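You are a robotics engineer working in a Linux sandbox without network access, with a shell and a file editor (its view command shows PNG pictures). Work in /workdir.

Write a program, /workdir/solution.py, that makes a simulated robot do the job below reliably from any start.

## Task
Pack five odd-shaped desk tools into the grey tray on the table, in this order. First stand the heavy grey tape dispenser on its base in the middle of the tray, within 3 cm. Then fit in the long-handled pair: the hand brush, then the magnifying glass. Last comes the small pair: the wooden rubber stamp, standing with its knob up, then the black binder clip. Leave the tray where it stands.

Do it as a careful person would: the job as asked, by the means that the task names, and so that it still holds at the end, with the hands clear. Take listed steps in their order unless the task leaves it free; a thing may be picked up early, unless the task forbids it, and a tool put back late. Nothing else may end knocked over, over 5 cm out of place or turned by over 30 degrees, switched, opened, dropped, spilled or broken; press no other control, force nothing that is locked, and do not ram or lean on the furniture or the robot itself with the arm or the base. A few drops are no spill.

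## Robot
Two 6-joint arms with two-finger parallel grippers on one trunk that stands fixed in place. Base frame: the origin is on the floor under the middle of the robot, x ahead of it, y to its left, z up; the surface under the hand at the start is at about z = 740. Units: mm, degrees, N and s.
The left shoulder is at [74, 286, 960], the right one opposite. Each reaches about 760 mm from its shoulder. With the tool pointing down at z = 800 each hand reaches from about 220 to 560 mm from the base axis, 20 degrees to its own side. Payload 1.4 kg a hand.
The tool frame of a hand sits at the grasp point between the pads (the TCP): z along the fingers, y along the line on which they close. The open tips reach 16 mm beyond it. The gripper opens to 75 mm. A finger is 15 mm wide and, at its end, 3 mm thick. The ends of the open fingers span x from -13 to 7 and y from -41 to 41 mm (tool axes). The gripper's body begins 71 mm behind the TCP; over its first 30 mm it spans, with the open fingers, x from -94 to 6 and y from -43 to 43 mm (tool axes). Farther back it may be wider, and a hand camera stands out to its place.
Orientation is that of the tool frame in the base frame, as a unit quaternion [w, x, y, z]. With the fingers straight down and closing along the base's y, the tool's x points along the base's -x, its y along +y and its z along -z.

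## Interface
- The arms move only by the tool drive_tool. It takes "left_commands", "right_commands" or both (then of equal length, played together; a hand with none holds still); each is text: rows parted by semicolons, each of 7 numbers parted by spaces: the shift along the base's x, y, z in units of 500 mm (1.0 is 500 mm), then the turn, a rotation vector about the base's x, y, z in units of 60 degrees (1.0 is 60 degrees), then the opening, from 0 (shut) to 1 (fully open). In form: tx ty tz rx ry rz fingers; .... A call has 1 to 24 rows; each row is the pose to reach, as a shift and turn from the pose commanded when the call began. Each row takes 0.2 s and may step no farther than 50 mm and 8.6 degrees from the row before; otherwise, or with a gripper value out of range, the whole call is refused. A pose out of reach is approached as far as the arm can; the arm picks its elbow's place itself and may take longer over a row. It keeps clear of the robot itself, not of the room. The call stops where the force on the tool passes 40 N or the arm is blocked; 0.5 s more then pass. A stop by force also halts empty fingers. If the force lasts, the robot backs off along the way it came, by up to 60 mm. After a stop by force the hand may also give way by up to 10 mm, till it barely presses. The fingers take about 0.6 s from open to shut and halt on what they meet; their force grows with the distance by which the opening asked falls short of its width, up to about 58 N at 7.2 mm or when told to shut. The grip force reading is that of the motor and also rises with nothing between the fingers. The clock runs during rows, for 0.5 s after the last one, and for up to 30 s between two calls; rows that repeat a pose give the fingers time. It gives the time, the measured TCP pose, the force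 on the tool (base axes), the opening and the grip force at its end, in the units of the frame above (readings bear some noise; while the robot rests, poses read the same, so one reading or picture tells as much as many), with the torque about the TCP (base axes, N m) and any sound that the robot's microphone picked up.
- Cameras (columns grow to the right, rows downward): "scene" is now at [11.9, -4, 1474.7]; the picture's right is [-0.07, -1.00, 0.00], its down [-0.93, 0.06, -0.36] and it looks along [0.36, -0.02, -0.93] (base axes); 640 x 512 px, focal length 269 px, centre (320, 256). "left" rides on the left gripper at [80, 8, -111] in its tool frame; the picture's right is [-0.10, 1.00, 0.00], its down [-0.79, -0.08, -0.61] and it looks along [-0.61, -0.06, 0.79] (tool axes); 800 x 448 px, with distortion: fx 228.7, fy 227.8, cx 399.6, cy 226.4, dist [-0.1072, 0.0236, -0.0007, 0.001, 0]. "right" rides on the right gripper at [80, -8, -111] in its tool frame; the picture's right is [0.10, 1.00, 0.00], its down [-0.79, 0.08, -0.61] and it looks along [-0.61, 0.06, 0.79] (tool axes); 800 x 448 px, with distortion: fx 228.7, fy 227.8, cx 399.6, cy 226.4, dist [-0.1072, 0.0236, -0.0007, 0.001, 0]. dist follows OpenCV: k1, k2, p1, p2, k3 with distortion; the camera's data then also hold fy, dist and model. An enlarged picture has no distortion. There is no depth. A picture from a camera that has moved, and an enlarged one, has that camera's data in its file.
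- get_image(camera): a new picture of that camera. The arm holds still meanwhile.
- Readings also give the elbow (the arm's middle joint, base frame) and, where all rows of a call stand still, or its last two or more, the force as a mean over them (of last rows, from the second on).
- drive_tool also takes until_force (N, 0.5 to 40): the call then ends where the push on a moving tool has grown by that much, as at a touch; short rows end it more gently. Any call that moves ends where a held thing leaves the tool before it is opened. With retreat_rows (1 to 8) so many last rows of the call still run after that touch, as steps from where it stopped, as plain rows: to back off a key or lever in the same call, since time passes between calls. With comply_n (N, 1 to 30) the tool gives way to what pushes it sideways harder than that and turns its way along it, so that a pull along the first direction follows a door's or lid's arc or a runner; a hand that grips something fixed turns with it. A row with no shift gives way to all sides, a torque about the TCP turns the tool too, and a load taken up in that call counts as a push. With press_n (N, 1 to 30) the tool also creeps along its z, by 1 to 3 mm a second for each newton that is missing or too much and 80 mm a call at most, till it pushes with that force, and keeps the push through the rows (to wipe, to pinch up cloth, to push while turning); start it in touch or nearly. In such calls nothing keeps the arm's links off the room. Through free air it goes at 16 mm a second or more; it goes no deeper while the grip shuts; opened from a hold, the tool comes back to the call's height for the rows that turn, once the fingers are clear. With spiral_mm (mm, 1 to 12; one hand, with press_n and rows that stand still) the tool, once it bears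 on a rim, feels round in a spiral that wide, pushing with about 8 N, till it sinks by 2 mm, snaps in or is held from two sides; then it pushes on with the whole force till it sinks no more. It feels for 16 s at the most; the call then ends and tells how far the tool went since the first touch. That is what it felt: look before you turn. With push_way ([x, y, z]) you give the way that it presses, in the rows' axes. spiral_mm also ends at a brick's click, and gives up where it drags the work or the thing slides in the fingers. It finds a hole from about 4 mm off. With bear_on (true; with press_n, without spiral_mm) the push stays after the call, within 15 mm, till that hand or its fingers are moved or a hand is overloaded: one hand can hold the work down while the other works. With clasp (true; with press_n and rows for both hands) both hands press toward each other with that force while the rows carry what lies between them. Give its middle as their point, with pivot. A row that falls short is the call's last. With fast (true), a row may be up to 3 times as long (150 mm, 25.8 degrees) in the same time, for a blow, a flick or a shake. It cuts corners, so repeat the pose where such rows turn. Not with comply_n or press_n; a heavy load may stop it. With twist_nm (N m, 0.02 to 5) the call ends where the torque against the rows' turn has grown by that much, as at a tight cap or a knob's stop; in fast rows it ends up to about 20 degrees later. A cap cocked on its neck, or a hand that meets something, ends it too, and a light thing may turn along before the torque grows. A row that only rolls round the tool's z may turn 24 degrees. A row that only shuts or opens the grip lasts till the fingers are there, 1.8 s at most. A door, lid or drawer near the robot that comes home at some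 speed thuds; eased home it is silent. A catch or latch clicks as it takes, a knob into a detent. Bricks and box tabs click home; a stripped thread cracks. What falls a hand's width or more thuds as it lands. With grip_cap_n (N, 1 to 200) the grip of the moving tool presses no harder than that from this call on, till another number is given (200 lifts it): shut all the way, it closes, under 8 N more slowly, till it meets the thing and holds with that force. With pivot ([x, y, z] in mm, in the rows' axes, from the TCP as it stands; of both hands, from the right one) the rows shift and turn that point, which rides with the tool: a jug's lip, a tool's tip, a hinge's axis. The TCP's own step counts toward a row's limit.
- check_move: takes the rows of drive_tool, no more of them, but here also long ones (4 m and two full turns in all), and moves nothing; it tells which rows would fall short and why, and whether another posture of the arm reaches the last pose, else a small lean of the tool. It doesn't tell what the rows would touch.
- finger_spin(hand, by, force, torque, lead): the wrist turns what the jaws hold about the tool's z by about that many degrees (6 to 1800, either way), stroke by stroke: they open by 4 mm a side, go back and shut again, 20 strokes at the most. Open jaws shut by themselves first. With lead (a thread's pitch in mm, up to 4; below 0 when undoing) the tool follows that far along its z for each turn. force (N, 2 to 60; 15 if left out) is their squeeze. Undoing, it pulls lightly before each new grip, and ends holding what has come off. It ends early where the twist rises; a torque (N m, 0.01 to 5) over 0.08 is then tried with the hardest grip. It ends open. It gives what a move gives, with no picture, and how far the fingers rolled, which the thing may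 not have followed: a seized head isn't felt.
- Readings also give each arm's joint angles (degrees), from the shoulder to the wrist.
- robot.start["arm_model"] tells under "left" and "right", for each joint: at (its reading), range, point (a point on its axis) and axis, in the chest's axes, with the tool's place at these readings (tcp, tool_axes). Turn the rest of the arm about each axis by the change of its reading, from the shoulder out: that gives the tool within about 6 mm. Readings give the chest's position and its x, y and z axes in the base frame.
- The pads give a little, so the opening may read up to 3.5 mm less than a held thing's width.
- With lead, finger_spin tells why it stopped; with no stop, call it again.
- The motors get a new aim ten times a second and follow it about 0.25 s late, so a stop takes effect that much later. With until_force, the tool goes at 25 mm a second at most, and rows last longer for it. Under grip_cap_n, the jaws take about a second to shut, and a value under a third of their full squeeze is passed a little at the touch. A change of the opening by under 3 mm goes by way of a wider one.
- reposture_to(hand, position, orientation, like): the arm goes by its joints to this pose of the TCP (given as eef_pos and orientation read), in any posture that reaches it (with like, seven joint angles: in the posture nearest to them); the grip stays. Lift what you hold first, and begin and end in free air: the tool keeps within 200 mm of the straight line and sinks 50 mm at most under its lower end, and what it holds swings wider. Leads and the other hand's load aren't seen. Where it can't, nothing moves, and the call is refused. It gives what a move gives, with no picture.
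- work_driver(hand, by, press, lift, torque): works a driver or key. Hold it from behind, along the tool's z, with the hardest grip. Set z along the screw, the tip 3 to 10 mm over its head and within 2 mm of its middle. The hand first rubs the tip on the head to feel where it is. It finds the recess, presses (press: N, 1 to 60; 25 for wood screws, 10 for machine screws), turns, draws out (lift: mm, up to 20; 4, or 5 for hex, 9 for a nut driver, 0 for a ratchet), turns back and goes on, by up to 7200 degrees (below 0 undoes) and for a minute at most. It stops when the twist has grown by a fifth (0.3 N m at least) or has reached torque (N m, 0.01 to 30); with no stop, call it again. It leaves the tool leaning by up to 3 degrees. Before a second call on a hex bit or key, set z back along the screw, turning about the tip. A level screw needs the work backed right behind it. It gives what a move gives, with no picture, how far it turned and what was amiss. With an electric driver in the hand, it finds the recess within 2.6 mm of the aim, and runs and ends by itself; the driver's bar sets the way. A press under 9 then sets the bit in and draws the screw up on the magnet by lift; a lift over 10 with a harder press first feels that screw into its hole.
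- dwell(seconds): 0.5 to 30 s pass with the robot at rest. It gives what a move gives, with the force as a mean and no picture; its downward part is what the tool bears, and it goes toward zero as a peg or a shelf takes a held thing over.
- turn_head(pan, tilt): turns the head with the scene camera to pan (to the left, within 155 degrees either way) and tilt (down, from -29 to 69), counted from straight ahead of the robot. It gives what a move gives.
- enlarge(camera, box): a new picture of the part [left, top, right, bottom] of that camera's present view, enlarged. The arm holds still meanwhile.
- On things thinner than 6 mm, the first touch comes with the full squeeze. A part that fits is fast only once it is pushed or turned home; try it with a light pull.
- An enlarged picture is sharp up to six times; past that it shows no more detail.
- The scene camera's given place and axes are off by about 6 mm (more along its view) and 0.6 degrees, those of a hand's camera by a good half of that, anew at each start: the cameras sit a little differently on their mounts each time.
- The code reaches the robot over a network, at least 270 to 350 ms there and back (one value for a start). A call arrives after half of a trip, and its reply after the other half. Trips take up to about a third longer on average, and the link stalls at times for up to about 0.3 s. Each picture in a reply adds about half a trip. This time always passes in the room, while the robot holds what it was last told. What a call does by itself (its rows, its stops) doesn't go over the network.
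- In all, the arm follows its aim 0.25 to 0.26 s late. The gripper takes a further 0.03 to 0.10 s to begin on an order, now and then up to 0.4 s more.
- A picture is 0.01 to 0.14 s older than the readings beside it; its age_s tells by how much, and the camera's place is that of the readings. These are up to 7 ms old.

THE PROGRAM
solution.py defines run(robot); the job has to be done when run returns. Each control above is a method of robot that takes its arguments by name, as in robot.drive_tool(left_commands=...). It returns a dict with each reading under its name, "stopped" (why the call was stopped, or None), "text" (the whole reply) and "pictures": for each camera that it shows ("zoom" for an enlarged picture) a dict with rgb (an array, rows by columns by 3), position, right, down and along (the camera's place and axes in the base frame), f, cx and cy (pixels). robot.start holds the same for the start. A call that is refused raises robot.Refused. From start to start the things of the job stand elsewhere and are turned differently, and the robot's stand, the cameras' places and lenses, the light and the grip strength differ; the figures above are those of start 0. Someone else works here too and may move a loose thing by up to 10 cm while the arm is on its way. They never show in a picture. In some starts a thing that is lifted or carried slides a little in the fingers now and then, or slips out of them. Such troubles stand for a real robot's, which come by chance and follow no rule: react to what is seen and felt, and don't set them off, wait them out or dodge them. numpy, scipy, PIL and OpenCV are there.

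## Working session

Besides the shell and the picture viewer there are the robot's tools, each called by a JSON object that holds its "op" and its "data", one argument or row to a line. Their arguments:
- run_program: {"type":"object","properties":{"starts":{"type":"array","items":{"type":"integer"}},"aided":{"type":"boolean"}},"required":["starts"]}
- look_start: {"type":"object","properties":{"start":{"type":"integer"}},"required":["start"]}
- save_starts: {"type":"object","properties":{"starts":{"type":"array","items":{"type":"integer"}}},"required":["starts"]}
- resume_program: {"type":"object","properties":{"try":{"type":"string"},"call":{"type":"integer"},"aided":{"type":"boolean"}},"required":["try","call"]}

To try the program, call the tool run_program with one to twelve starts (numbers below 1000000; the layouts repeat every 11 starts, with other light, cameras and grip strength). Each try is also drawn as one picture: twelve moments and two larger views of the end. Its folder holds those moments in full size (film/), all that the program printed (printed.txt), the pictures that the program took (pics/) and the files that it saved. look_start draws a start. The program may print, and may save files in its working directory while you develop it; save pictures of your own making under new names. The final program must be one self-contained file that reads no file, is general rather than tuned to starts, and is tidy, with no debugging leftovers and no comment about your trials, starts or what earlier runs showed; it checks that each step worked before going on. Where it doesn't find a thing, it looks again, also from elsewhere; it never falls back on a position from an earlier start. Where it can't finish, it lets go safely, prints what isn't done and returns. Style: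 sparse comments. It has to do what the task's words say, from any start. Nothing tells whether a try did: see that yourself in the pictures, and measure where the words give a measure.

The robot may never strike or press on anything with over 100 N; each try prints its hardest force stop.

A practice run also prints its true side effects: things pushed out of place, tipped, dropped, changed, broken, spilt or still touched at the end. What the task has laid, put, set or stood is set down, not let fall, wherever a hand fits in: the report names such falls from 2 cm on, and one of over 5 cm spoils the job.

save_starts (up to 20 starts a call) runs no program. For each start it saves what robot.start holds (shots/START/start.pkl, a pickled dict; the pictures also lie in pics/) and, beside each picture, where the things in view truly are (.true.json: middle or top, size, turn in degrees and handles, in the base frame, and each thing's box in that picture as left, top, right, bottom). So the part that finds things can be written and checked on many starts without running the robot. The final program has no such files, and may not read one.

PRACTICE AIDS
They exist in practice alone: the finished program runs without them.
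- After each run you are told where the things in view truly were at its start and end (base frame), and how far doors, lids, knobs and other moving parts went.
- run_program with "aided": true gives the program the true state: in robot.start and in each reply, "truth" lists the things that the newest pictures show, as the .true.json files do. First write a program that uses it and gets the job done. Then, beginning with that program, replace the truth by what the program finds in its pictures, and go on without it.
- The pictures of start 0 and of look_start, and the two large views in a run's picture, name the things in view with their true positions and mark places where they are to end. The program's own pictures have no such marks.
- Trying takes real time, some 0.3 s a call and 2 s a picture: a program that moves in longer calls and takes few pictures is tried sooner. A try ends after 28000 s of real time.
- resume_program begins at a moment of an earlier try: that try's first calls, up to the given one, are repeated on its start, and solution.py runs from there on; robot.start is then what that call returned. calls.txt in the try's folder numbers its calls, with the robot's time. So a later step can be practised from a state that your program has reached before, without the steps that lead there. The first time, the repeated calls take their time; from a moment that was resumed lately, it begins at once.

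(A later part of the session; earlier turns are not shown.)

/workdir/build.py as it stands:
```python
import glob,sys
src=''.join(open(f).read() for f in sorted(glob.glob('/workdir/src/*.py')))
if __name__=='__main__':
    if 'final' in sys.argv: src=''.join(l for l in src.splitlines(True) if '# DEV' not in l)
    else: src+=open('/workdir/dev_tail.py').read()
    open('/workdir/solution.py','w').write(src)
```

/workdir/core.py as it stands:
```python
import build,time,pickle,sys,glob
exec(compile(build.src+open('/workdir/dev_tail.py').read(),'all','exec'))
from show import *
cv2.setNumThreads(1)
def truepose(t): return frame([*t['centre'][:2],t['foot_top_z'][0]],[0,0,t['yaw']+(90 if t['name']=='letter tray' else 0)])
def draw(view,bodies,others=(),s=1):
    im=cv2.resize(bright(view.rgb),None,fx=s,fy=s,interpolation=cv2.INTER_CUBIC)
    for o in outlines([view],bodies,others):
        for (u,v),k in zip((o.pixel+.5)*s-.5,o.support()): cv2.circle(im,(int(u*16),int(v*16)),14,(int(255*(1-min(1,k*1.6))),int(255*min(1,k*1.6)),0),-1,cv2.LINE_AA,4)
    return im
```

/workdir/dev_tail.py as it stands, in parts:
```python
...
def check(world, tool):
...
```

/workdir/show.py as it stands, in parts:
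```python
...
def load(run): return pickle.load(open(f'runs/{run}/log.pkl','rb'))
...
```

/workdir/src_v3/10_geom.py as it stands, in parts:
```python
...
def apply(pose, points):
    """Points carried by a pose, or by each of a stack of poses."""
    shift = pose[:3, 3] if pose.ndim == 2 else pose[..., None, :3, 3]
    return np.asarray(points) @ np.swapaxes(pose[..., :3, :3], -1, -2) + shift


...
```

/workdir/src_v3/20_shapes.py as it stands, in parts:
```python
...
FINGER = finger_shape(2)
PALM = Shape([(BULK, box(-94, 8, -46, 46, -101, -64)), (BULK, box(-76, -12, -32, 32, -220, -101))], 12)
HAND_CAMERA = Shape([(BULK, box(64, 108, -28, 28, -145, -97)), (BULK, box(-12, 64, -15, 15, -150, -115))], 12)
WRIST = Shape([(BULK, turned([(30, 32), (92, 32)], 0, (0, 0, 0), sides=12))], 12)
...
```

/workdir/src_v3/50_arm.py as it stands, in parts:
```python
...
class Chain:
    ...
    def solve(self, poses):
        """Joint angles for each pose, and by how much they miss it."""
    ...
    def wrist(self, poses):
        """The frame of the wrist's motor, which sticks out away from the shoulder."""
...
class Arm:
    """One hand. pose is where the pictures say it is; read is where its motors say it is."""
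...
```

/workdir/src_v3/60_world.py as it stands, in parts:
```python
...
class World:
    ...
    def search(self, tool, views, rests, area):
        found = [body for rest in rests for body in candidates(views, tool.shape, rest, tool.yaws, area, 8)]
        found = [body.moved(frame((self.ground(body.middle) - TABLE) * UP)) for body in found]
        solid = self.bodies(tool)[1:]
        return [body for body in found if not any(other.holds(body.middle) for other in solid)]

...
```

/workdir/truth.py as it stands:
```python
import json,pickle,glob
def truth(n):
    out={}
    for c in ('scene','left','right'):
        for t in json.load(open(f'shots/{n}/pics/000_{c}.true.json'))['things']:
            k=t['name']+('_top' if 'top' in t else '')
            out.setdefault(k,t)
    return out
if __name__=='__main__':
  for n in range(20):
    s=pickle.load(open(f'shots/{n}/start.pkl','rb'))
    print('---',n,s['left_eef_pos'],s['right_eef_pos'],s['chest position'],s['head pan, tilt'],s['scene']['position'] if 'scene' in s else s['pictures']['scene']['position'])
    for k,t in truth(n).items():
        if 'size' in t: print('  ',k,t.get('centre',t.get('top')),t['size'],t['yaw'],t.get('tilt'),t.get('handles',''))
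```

{"op": "run_program", "data": {
  "starts": [66],
  "aided": true
}}

```text
start 66: the program ran to its end; ended at 277 s after 706 calls; force stops 0; side effects: none; picture: runs/020_start66/film.png
truly, at the start (base frame, mm): tape dispenser middle [431.0, -403.0, 776.0], turned -90.0 degrees; letter tray top [410.0, -33.0, 744.0], turned -90.0 degrees; hand brush middle [388.0, 145.0, 779.0], turned 0.0 degrees; magnifying glass middle [466.0, 290.0, 749.0], turned 71.0 degrees; rubber stamp middle [338.0, -398.0, 779.0], turned -66.0 degrees; binder clip middle [327.0, -212.0, 748.0], turned 108.0 degrees; letter tray middle [410.0, -33.0, 772.0], turned -90.0 degrees; pink notebook cover middle [654.0, 87.0, 785.0], turned to -0.0 degrees (shut 0.0, open 185.0); pink notebook middle [654.0, 89.0, 771.0], turned 4.0 degrees
truly, at the end (base frame, mm): tape dispenser middle [431.0, -403.0, 776.0], turned -90.0 degrees; letter tray top [410.0, -33.0, 744.0], turned -90.0 degrees; hand brush middle [388.0, 145.0, 779.0], turned 0.0 degrees; magnifying glass middle [466.0, 290.0, 749.0], turned 71.0 degrees; rubber stamp middle [338.0, -398.0, 779.0], turned -66.0 degrees; binder clip middle [327.0, -212.0, 748.0], turned 108.0 degrees
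truly, parts that move: pink notebook cover turns from 0 (shut) to 185 (open) degrees: -0 at the start, -0 to -0 on the way, -0 at the end; lilac notebook cover turns from 0 (shut) to 185 (open) degrees: -0 at the start, -0 to -0 on the way, -0 at the end; left box latch turns from 0 (shut) to 120 (open) degrees: 120 at the start, 120 to 120 on the way, 120 at the end
```

```bash
cd /workdir; export OMP_NUM_THREADS=1 OPENBLAS_NUM_THREADS=1; cat > k1.py <<'E'
from core import *
import re,collections
out=pickle.load(open('runs/020_start66/check.pkl','rb'))
c=collections.Counter(re.sub(r'[-\d.]+','#',t)[:330] for *_,t in out)
for k,v in c.most_common(12): print(v,k); print()
E
python k1.py
```

```text
633 every row is in reach

24 right hand would fall short: row # (row #: the arm would meet the robot's body; short by # mm and # degrees; no clear posture reaches the last pose from here; it does with the tool turned by [#, #, #] degrees about the base axes)

22 left hand would fall short: row # (row #: the arm would meet the robot's body; short by # mm and # degrees; no clear posture reaches the last pose from here; it does with the tool turned by [#, #, #] degrees about the base axes)

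10 left hand would fall short: row # (row #: the arm would meet the robot's body; short by # mm and # degrees; no clear posture reaches the last pose from here)

3 right hand would fall short: row # (row #: the arm would meet the robot's body; short by # mm and # degrees; no clear posture reaches the last pose from here)

3 right hand would fall short: row #, # (row #: joint # at its end (# is at the shoulder); short by # mm and # degrees; another posture of the arm reaches the last pose)

1 left hand would fall short: row # (row #: the arm would meet the robot's body; short by # mm and # degrees; another posture of the arm reaches the last pose)

1 left hand would fall short: row #, # (row #: joint # at its end (# is at the shoulder); short by # mm and # degrees; another posture of the arm reaches the last pose)

1 right hand would fall short: row # (row #: joint # at its end (# is at the shoulder); short by # mm and # degrees; another posture of the arm reaches the last pose)

1 right hand would fall short: row #, #, # (row #: joint # at its end (# is at the shoulder); short by # mm and # degrees; another posture of the arm reaches the last pose)

1 right hand would fall short: row #, # (row #: the arm would meet the robot's body; short by # mm and # degrees; no clear posture reaches the last pose from here; it does with the tool turned by [#, #, #] degrees about the base axes)
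```

```bash
cd /workdir; export OMP_NUM_THREADS=1 OPENBLAS_NUM_THREADS=1; cat > k1.py <<'E'
from core import *
import re,collections
out=pickle.load(open('runs/020_start66/check.pkl','rb'))
class R: start=pickle.load(open('shots/0/start.pkl','rb'))
arms={s:Arm(R,s) for s in ('left','right')}
rows=[]
pts=np.vstack([PALM.corners,HAND_CAMERA.corners,FINGER.corners+(0,37,0),FINGER.corners*(1,-1,1)-(0,37,0)])
for side,p,n,t in out:
    a=arms[side]; bad='body' in t
    if 'at its end' in t: continue
    w=apply(a.chain.wrist(p[None])[0],WRIST.corners); h=apply(p,pts); c=apply(p,(-44,0,-166))
    m=re.search(r'short by ([\d.]+) mm',t)
    f=lambda q:(np.hypot(q[:,0],q[:,1]).min())
    rows.append((bad,f(h),f(w),np.hypot(*c[:2]),h[:,0].min(),c[0],c[1],c[2],*a.chain.solve(p[None])[0][0],float(m.group(1)) if m else 0,side=='left'))
rows=np.array(rows,float)
np.set_printoptions(precision=0,suppress=True,linewidth=200,threshold=100000)
print('bad hand wrist centre minx cx cy cz joints short left')
r=rows[np.argsort(rows[:,3])]
print(r[(r[:,0]==1)|(r[:,3]<200)])
E
python k1.py
```

```text
bad hand wrist centre minx cx cy cz joints short left
[[   0.   13.   38.   79.    4.   70.  -37. 1011.   88.   19.  115.   35.  137.  -78.    0.    1.]
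 [   0.   53.   85.  123.   52.  120.   25. 1017.   80.   13.  124.    8.  130.   15.    0.    0.]
 [   1.   69.   93.  127.   67.  127.    2.  940.   77.   24.  127.   23.  109.  -72.   64.    1.]
 [   1.   81.  102.  146.   81.  143.   31.  913.   76.   33.  121.   13.  123.  -94.   47.    0.]
 [   1.   90.  111.  147.   90.  147.    5.  947.   74.   27.  120.   44.  110.  -75.   39.    1.]
 [   0.   88.  132.  154.   69.  132.   80.  981.   72.   -1.  150.   -1.  131. -108.    0.    1.]
 [   0.   92.  105.  158.   91.  153.  -41. 1035.   75.   17.  112.   28.  113.  -84.    0.    1.]
 [   0.   99.  100.  165.   94.  150.  -68. 1006.   76.   24.  110.   19.  111.  -96.    0.    1.]
 [   1.  102.  154.  168.   63.  125.  112.  905.   71.   16.  158.  -11.  130. -109.   33.    1.]
 [   1.   95.  117.  169.   94.  166.   31.  953.   72.   31.  112.   41.   92.  -83.   55.    0.]
 [   0.  111.  142.  176.  111.  170.   46.  970.   67.   25.  120.   70.  124.  -53.    0.    1.]
 [   0.  113.  160.  177.   94.  136.  113. 1030.   68.  -10.  141.   46.   98. -110.    0.    1.]
 [   1.  135.  145.  178.  125.  172.   45.  982.   66.   16.  127.   45.  106. -105.    5.    1.]
 [   0.  114.  106.  181.  110.  160.  -84. 1090.   75.   27.   84.   63.   90. -103.    0.    1.]
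 [   1.  112.  144.  183.  111.  182.  -15.  895.   67.   32.  132.   -4.  141.   83.    8.    0.]
 [   0.  116.  147.  183.   66.  181.   31.  972.   66.   19.  125.   39.  126.   34.    0.    1.]
 [   1.  133.  161.  192.  105.  174.   81.  938.   63.   13.  150.  -14.  126.   -6.   15.    1.]
 [   0.  129.  163.  193.  109.  176.   80. 1006.   62.    1.  138.   27.  134.  -19.    0.    1.]
 [   0.  139.  116.  196.   59.  171.  -95. 1037.   74.   36.   82.   70.  124.  106.    0.    1.]
 [   0.  131.  145.  196.   85.  195.  -15.  963.   67.   23.  131.  -27.  109.   94.    0.    1.]
 [   1.  160.  179.  204.  105.  163.  122.  930.   60.    9.  154.    7.  101.  -73.   41.    1.]
 [   1.   71.  179.  205.   49.  149.  140.  881.   61.   35.  169.  -74.  111.   64.   82.    1.]
 [   1.  126.  180.  205.  100.  162.  126.  927.   60.    9.  161.  -21.   85.  -72.   54.    1.]
 [   1.  163.  170.  210.  153.  205.   44.  937.   60.   22.  133.   11.   92.  -25.   16.    1.]
 [   1.  154.  122.  211.   98.  159.  139.  993.   77.   44.   79.   52.  116.  -34.    7.    0.]
 [   1.  161.  153.  212.  138.  210.  -25.  898.   65.   37.  125.  -23.   79.  -64.   55.    1.]
 [   1.  129.  139.  214.  118.  202.  -72.  949.   69.   41.   95.   51.   91.  -65.   40.    1.]
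 [   1.  139.  180.  217.  132.  205.   71.  920.   58.   24.  135.   23.   92.  -47.   24.    1.]
 [   1.  175.  194.  223.  120.  182.  130.  980.   54.   -3.  149.   20.   91.  -90.   16.    1.]
 [   1.  155.  205.  225.   91.  144.  174.  955.   56.  -13.  168.   -2.   95. -111.   40.    1.]
 [   1.  118.  174.  229.  109.  228.    4.  907.   61.   35.  130.  -33.  100.   69.   67.    0.]
 [   1.  133.  145.  231.  110.  195.  124.  925.   72.   54.   77.   59.   87.  -81.   72.    0.]
 [   1.  127.  187.  233.  125.  226.   57.  897.   56.   30.  142.  -31.   53.  -56.   56.    1.]
 [   1.  184.  204.  236.  119.  189.  141.  857.   51.   43.  137.   47.  119.  -99.   46.    1.]
 [   1.  162.  161.  247.  144.  217.  119.  929.   69.   54.   77.   58.   91.  -26.   20.    0.]
 [   1.  186.  227.  248.   78.  145.  201.  894.   49.   14.  171.  -12.  128.  -87.   33.    1.]
 [   1.  160.  183.  251.  143.  245.  -56.  966.   63.   32.  111.   -3.  116.   59.    4.    1.]
 [   1.  196.  163.  256.  133.  186.  175.  914.   75.   63.   62.   54.  109.  -93.   41.    0.]
 [   1.  207.  229.  264.  126.  212.  157.  948.   43.    9.  147.   29.  100.  -22.   29.    1.]
 [   1.  205.  241.  271.  118.  166. -214.  953.   39.  -10.  164.   26.  122.  -55.   21.    0.]
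 [   1.  181.  232.  272.  144.  228. -148.  923.   42.   19.  143.   29.  139.   96.   35.    0.]
 [   1.  228.  243.  272.   50.  159.  220.  978.   39.  -32.  170.    9.  107.    9.   28.    1.]
 [   1.  136.  231.  272.   90.  233. -140.  941.   43.   12.  145.   14.  104.   50.   16.    0.]
 [   1.  219.  253.  284.   99.  159. -235.  942.   33.   -7.  166.   31.  139. -103.   26.    0.]
 [   1.  144.  233.  291.  143.  281.   74.  886.   45.   35.  136.  -33.   77.   80.    9.    1.]
 [   1.  184.  206.  291.  163.  277.  -89.  959.   61.   48.   81.   51.   66.  -12.    4.    1.]
 [   1.  247.  262.  297.   61.  181. -235.  979.   28.  -28.  168.    9.   99.    7.   20.    0.]
 [   1.  204.  269.  307.   57.  180.  249.  967.   23.  -25.  170.   10.  108.   34.   28.    1.]
 [   1.  239.  261.  310.  142.  229. -209.  974.   28.   -1.  149.   34.   86.  -93.    4.    0.]
 [   1.  261.  276.  331.   77.  214. -253.  931.   17.    1.  164.    3.  139.   11.   22.    0.]
 [   1.  255.  283.  344.   56.  177. -295. 1022.    3.  -45.  163.   31.  102.   12.   58.    0.]
 [   1.  236.  284.  346.   50.  150.  312. 1073.   -8.  -59.  155.   44.   88.   19.   44.    1.]
 [   1.  208.  283.  352.   38.  155.  316. 1015.  -10.  -53.  166.   36.   68.   26.   27.    1.]
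 [   1.  278.  294.  356.  114.  177. -310.  996.   -4.  -45.  172.   10.  123.   40.    7.    0.]
 [   1.  218.  289.  360.  135.  289. -214.  917.   21.   21.  142.   17.   89.   29.    6.    0.]
 [   1.  258.  292.  360.   76.  216. -288.  992.    4.  -21.  159.   24.   60.  -14.   16.    0.]
 [   1.  227.  287.  363.   85.  150. -330. 1004.  -18.  -53.  168.   33.   88.   46.   10.    0.]
 [   1.  263.  294.  364.  115.  252.  263.  952.   11.    2.  154.   15.   62.  -22.    9.    1.]
 [   1.  286.  297.  373.  134.  214.  306.  982.   -2.  -13.  156.   38.   97.  108.   10.    1.]
 [   1.  228.  303.  376.   80.  215.  309.  917.   -3.    5.  170.  -18.   64.   21.   31.    1.]
 [   1.  242.  308.  380.  113.  239. -295.  920.    1.    8.  165.  -21.   79.   26.   36.    0.]
 [   1.  329.  340.  415.  125.  228. -347.  953.  -16.   -6.  168.  -25.  107.    6.   48.    0.]
 [   1.  306.  332.  428.   68.  127. -409. 1007.  -58.  -15.  153.   68.   55.   63.   15.    0.]
 [   1.  358.  342.  436.  123.  191.  393.  829.  -35.   46.  163.  -42.   43.  110.    7.    1.]
 [   1.  302.  347.  437.  106.  262.  350. 1016.  -14.   -5.  141.   47.   91.    4.    8.    1.]
 [   1.  362.  348.  441.  135.  229. -376.  927.  -24.    9.  156.   15.   89.  -87.   22.    0.]
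 [   1.  357.  351.  441.  106.  266. -352.  887.  -14.   24.  150.    4.  122.  -17.   14.    0.]
 [   1.  367.  352.  447.  142.  214. -393.  961.  -31.   -2.  155.   25.   84.   95.   21.    0.]
 [   1.  353.  374.  471.  128.  184.  434.  976.  -47.   -5.  152.   30.   65.   64.   14.    1.]
 [   1.  340.  376.  473.   60.  166.  443. 1010.  -54.  -19.  154.   24.   70.  -10.  101.    1.]
 [   1.  320.  376.  474.   78.  148. -450.  863.  -60.   31.  163.  -31.   40.    9.   83.    0.]
 [   1.  367.  416.  505.   77.  134. -487.  941.  -68.   21.  140.   62.   61.   67.   28.    0.]
 [   1.  395.  423.  520.  105.  170.  491.  903.  -60.   24.  143.   28.   73.   54.   56.    1.]]
```

```bash
cd /workdir; export OMP_NUM_THREADS=1 OPENBLAS_NUM_THREADS=1; cat >> k1.py <<'E'
print('----')
D=[]
for side,p,n,t in out:
    if 'at its end' in t: continue
    a=arms[side]
    q=np.vstack([apply(p,np.vstack([PALM.corners,HAND_CAMERA.corners])),apply(a.chain.wrist(p[None])[0],WRIST.corners)])
    D.append(('body' in t,q))
bad=np.array([d[0] for d in D])
for Z in (900,920,940,960,980,1000,1030):
    v=np.array([np.maximum(q[:,0],0+(q[:,2]-Z)*1+150).min() for _,q in D])
    print(Z,[(X,int((bad&(v>=X)).sum()),int((~bad&(v<X)).sum())) for X in (140,150,160,170,180,190)])
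E
python k1.py | sed -n '/----/,$p'
```

```text
----
900 [(140, 21, 40), (150, 9, 58), (160, 4, 77), (170, 3, 107), (180, 2, 148), (190, 1, 196)]
920 [(140, 14, 48), (150, 7, 70), (160, 2, 103), (170, 2, 135), (180, 2, 168), (190, 0, 214)]
940 [(140, 10, 62), (150, 5, 88), (160, 2, 123), (170, 1, 150), (180, 1, 190), (190, 0, 243)]
960 [(140, 9, 73), (150, 2, 99), (160, 1, 140), (170, 1, 173), (180, 1, 207), (190, 0, 262)]
980 [(140, 6, 83), (150, 2, 114), (160, 1, 154), (170, 1, 184), (180, 1, 222), (190, 0, 272)]
1000 [(140, 6, 95), (150, 2, 125), (160, 1, 164), (170, 1, 193), (180, 1, 229), (190, 0, 277)]
1030 [(140, 6, 105), (150, 2, 137), (160, 1, 171), (170, 1, 201), (180, 1, 233), (190, 0, 279)]
```

```bash
cd /workdir; cat t10.py; cat rp.py; python - <<'E'
import pickle
out=pickle.load(open('runs/020_start66/check.pkl','rb'))
print([t for *_,t in out if 'row 3, 4' in t or 'row 2, 3' in t][:3])
E
```

```text
from core import *
from truth import truth
class R: start=pickle.load(open('shots/0/start.pkl','rb'))
arms=[Arm(R,s) for s in ('left','right')]
def world(n):
    tr=truth(n); w=World(R); w.tray=Body(TRAY,truepose(tr['letter tray'])); w.head=View.of(R.start['pictures']['scene'])
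    c=np.array(tr['letter tray']['centre']); w.crate=Body(CRATE,frame((c[0]+274,c[1]-315,740),(0,0,90)))
    for t in w.tools: t.body=Body(t.shape,truepose(tr[t.name])); t.home=t.body.middle
    return w
if __name__=='__main__':
  for n in map(int,sys.argv[1:]):
    w=world(n); print('--',n); said=[]
    log.__globals__['log']=lambda *a: said.append(a)
    for t in w.tools:
        said.clear(); t0=time.time(); room=Room(w,t); S=slots(w,room,t,t.rests[0]); S=(S[0],S[1]+(crowding(arms,room,w.tools[-1],S[0]) if t is w.tools[-2] else 0)); said.clear(); t2=time.time(); plan=plan_transfer(arms,room,t,*S); t3=time.time()
        if not plan: print(t.name,'NO PLAN',len(S[0])); continue
        arm,grasp,width,k=plan; slot=S[0][k]; o=[a for a in said if a[1]==arm.side][0]
        short=lambda d:d[:d.index(' p[')]+d[d.index(']')+1:].replace(' roll0','').replace(' roll-0','').replace(' tilt0','')
        print(f'{t.name[:2]} {arm.side[0]} {t2-t0:.0f}+{t3-t2:.0f}s w{width:.0f} z{grasp.pose[2,3]-740:.0f}',short(o[2]),short(o[3]),(inv(w.tray.pose)@slot)[:2,3],round(heading(slot[:3,0])),f'{S[1][k]:.1f}')
        t.body=Body(t.shape,slot)
"""load a saved observation: raw picture, view, bodies"""
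from core import *
T=make_tools(); N={len(t.shape.corners):t.shape for t in T if t is not T[3]}; N[32]=FINGER; N[16]=PALM
def zooms(run):
    f=open(f'runs/{run}/calls.pkl','rb'); ns=[]
    while True:
        try: n,name,kw,r=pickle.load(f)
        except EOFError: break
        if name=='enlarge': ns.append(n)
    return dict(zip(ns,sorted(glob.glob(f'runs/{run}/pics/*_zoom.png'))))
def obs(run,n,tag='o'):
    d=pickle.load(open(f'runs/{run}/{tag}{n:03d}.pkl','rb')); rgb=cv2.imread(zooms(run)[n])[...,::-1].copy()
    view=View(rgb,d['pose'],d['f'],*(d['centre']+.5))
    B=[Body(TRAY if i==0 and tag=='o' else T[3].shape if k==280 else N[k],p) for i,(k,p) in enumerate(d['poses'])]
    k=next((i for i,b in enumerate(B) if b.shape is FINGER),0)
    return view,B[:k],B[k:],d
['left hand would fall short: row 3, 4 (row 3: joint 4 at its end (1 is at the shoulder); short by 14.0 mm and 20.0 degrees; another posture of the arm reaches the last pose)', 'right hand would fall short: row 3, 4 (row 3: joint 4 at its end (1 is at the shoulder); short by 16.0 mm and 47.0 degrees; another posture of the arm reaches the last pose)', 'right hand would fall short: row 2, 3 (row 2: joint 4 at its end (1 is at the shoulder); short by 4.0 mm and 7.0 degrees; another posture of the arm reaches the last pose)']
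```

```bash
cd /workdir; export OMP_NUM_THREADS=1 OPENBLAS_NUM_THREADS=1; (python t10.py 0 1 2 3 4 5 > /tmp/p3a.txt &) ; python t10.py 6 7 8 9 10 > /tmp/p3b.txt; sleep 15; cat /tmp/p3a.txt /tmp/p3b.txt
```

```text
-- 0
ta r 0+0s w57 z26 (c0.1 yaw-90 lean0 open75) (c0.7 yaw-12 lean0 open75) [ 11. -12.] -12 0.0
ha l 1+0s w32 z58 (c0.7 yaw0 lean10 open58) (c1.4 yaw-5 lean10 open58) [ 3. 69.] -5 0.2
ma l 2+1s w16 z18 (c0.1 yaw71 lean0 open42) (c4.8 yaw-75 lean0 open42) [-123.  -21.] -75 3.6
ru r 3+0s w31 z63 (c0.1 yaw24 lean0 open57) (c1.0 yaw75 lean0 open57) [-12. -78.] -15 0.6
bi r 1+2s w14 z18 (c7.0 yaw18 lean10 open32) (c8.7 yaw60 lean10 open32) [111. -66.] 150 0.3
-- 1
ta r 0+0s w57 z26 (c0.4 yaw-90 lean10 open75) (c1.1 yaw-12 lean10 open75) [ 11. -12.] -12 0.0
ha l 1+0s w21 z62 (c6.1 yaw0 lean10 open33) (c6.9 yaw-10 lean10 open47) [ 3. 66.] -10 0.2
ma l 2+0s w16 z18 (c0.3 yaw-31 lean10 open42) (c3.3 yaw-75 lean10 open42) [-120.  -18.] -75 2.3
ru r 3+1s w31 z63 (c1.2 yaw0 lean10 open57) (c5.1 yaw-30 lean10 open49) [-90.  24.] -90 2.0
bi r 1+2s w14 z18 (c6.2 yaw-53 lean10 open40) (c8.8 yaw0 lean10 open32) [-12. -81.] -90 0.2
-- 2
ta r 0+0s w57 z26 (c0.0 yaw-90 lean0 open75) (c0.5 yaw-11 lean0 open75) [ 11. -12.] -11 0.0
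ha l 1+0s w32 z58 (c0.2 yaw0 lean0 open58) (c0.9 yaw1 lean0 open58) [ 3. 69.] 1 0.2
ma l 2+0s w16 z18 (c0.0 yaw-24 lean0 open42) (c3.0 yaw-4 lean0 open34) [-54. -72.] 176 0.9
ru r 3+0s w30 z63 (c0.1 yaw6 lean0 open56) (c1.6 yaw-29 lean0 open56) [-114.    6.] -179 0.6
bi r 1+2s w32 z18 (c1.0 yaw41 lean10 open58) (c4.0 yaw76 lean10 open44) [111. -69.] -14 0.4
-- 3
ta r 0+0s w57 z26 (c0.3 yaw-90 lean10 open75) (c0.9 yaw-12 lean10 open75) [ 11. -12.] -12 0.0
ha l 1+0s w32 z58 (c0.7 yaw0 lean10 open58) (c1.3 yaw-5 lean10 open58) [ 3. 69.] -5 0.2
ma l 2+0s w16 z18 (c0.1 yaw19 lean0 open42) (c4.2 yaw-75 lean0 open42) [-123.  -21.] -75 3.6
ru r 4+1s w30 z62 (c0.9 yaw20 lean20 open56) (c3.0 yaw30 lean20 open56) [111. -66.] -120 0.7
bi r 1+3s w32 z18 (c2.3 yaw-37 lean0 open44) (c8.1 yaw0 lean0 open44) [-15. -78.] -90 0.1
-- 4
ta r 0+0s w57 z26 (c5.0 yaw-90 lean10 open69 tilt8) (c5.6 yaw-12 lean10 open75) [ 11. -12.] -12 0.0
ha l 1+0s w32 z58 (c0.7 yaw0 lean10 open58) (c1.3 yaw-5 lean10 open58) [ 3. 69.] -5 0.2
ma l 2+0s w16 z18 (c0.3 yaw-27 lean10 open42) (c3.7 yaw-5 lean10 open28) [-51. -72.] 175 0.9
ru r 3+0s w30 z62 (c0.9 yaw8 lean20 open56) (c2.7 yaw30 lean20 open56) [111. -66.] 60 0.3
bi r 1+2s w14 z18 (c6.4 yaw22 lean10 open32) (c8.0 yaw75 lean10 open40) [-126.   18.] 165 0.2
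-- 5
ta r 0+0s w57 z26 (c6.3 yaw-90 lean0 open65 tilt8) (c6.8 yaw-12 lean0 open75) [ 11. -12.] -12 0.0
ha l 1+0s w21 z62 (c4.4 yaw-1 lean0 open33) (c4.9 yaw-10 lean0 open47) [ 3. 66.] -10 0.2
ma l 1+0s w16 z18 (c0.0 yaw3 lean0 open42) (c2.9 yaw-75 lean0 open34) [-120.  -18.] -75 2.3
ru r 2+0s w30 z63 (c0.2 yaw-4 lean10 open56) (c1.9 yaw30 lean10 open56) [111. -66.] -120 0.6
bi r 1+1s w32 z18 (c0.3 yaw79 lean10 open58) (c2.5 yaw90 lean10 open58) [-21. -78.] 0 0.8
-- 6
ta r 0+0s w57 z26 (c2.0 yaw-90 lean10 open75 tilt8) (c2.7 yaw-12 lean10 open75) [ 11. -12.] -12 0.0
ha l 1+0s w32 z58 (c0.4 yaw9 lean10 open58) (c1.0 yaw-5 lean10 open58) [ 3. 69.] -5 0.2
ma l 2+0s w16 z18 (c1.0 yaw17 lean10 open42) (c4.1 yaw-5 lean10 open28) [-51. -72.] 175 0.9
ru r 3+0s w30 z62 (c0.9 yaw6 lean20 open56) (c2.6 yaw30 lean20 open56) [111. -66.] 60 0.3
bi r 1+2s w32 z18 (c1.5 yaw-41 lean0 open50 tilt8) (c5.0 yaw165 lean0 open50) [-114.    6.] -105 0.4
-- 7
ta r 0+0s w57 z26 (c0.4 yaw-90 lean10 open75) (c1.2 yaw-12 lean10 open75) [ 11. -12.] -12 0.0
ha l 1+0s w32 z57 (c1.3 yaw0 lean20 open58) (c2.5 yaw-5 lean20 open58) [ 3. 69.] -5 0.2
ma l 1+0s w16 z19 (c1.5 yaw-59 lean20 open42) (c5.5 yaw-10 lean20 open34) [-54. -75.] 170 0.9
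ru r 2+1s w31 z62 (c0.9 yaw-14 lean20 open57) (c4.8 yaw45 lean20 open49) [ 87. -87.] 165 1.2
bi r 1+1s w32 z18 (c0.8 yaw-33 lean0 open50) (c3.2 yaw-15 lean0 open50) [-111.   12.] -105 0.3
-- 8
ta r 0+0s w57 z26 (c0.4 yaw-90 lean10 open75) (c1.1 yaw-12 lean10 open75) [ 11. -12.] -12 0.0
ha l 1+0s w32 z58 (c0.6 yaw-3 lean10 open58) (c1.2 yaw-5 lean10 open58) [ 3. 69.] -5 0.2
ma l 2+0s w16 z18 (c0.1 yaw24 lean0 open42) (c4.3 yaw-75 lean0 open42) [-123.  -21.] -75 3.6
ru r 3+1s w30 z62 (c0.9 yaw54 lean20 open56) (c3.0 yaw30 lean20 open56) [111. -66.] 60 0.6
bi r 1+1s w32 z18 (c0.3 yaw88 lean10 open58) (c2.6 yaw90 lean10 open58) [-21. -78.] 0 0.8
-- 9
ta r 0+0s w57 z26 (c0.1 yaw-90 lean0 open75) (c0.7 yaw-12 lean0 open75) [ 11. -12.] -12 0.0
ha l 1+0s w21 z62 (c6.1 yaw-2 lean10 open33) (c6.8 yaw-10 lean10 open47) [ 3. 66.] -10 0.2
ma l 2+0s w16 z18 (c0.3 yaw-103 lean0 open42) (c3.9 yaw-75 lean0 open34) [-120.  -18.] -75 2.3
ru r 3+0s w31 z63 (c0.4 yaw20 lean10 open57) (c2.6 yaw135 lean10 open57) [111. -69.] 45 0.6
bi r 1+2s w32 z18 (c1.2 yaw-76 lean10 open58) (c4.3 yaw90 lean10 open58) [-21. -78.] 0 0.8
-- 10
ta r 0+0s w57 z40 (c2.8 yaw-90 lean10 open75 tilt8) (c4.0 yaw-12 lean10 open75) [ 11. -12.] -12 0.0
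ha l 1+0s w32 z57 (c1.3 yaw0 lean20 open58) (c2.5 yaw-5 lean20 open58) [ 3. 69.] -5 0.2
ma l 2+0s w16 z18 (c0.4 yaw43 lean10 open42) (c5.0 yaw-75 lean10 open42) [-123.  -21.] -75 3.6
ru r 3+1s w31 z63 (c0.3 yaw-5 lean10 open57) (c3.6 yaw0 lean10 open57) [-90.  18.] -90 2.1
bi r 1+1s w32 z18 (c0.3 yaw-86 lean10 open58) (c3.5 yaw90 lean10 open58) [-21. -78.] 0 0.8
```

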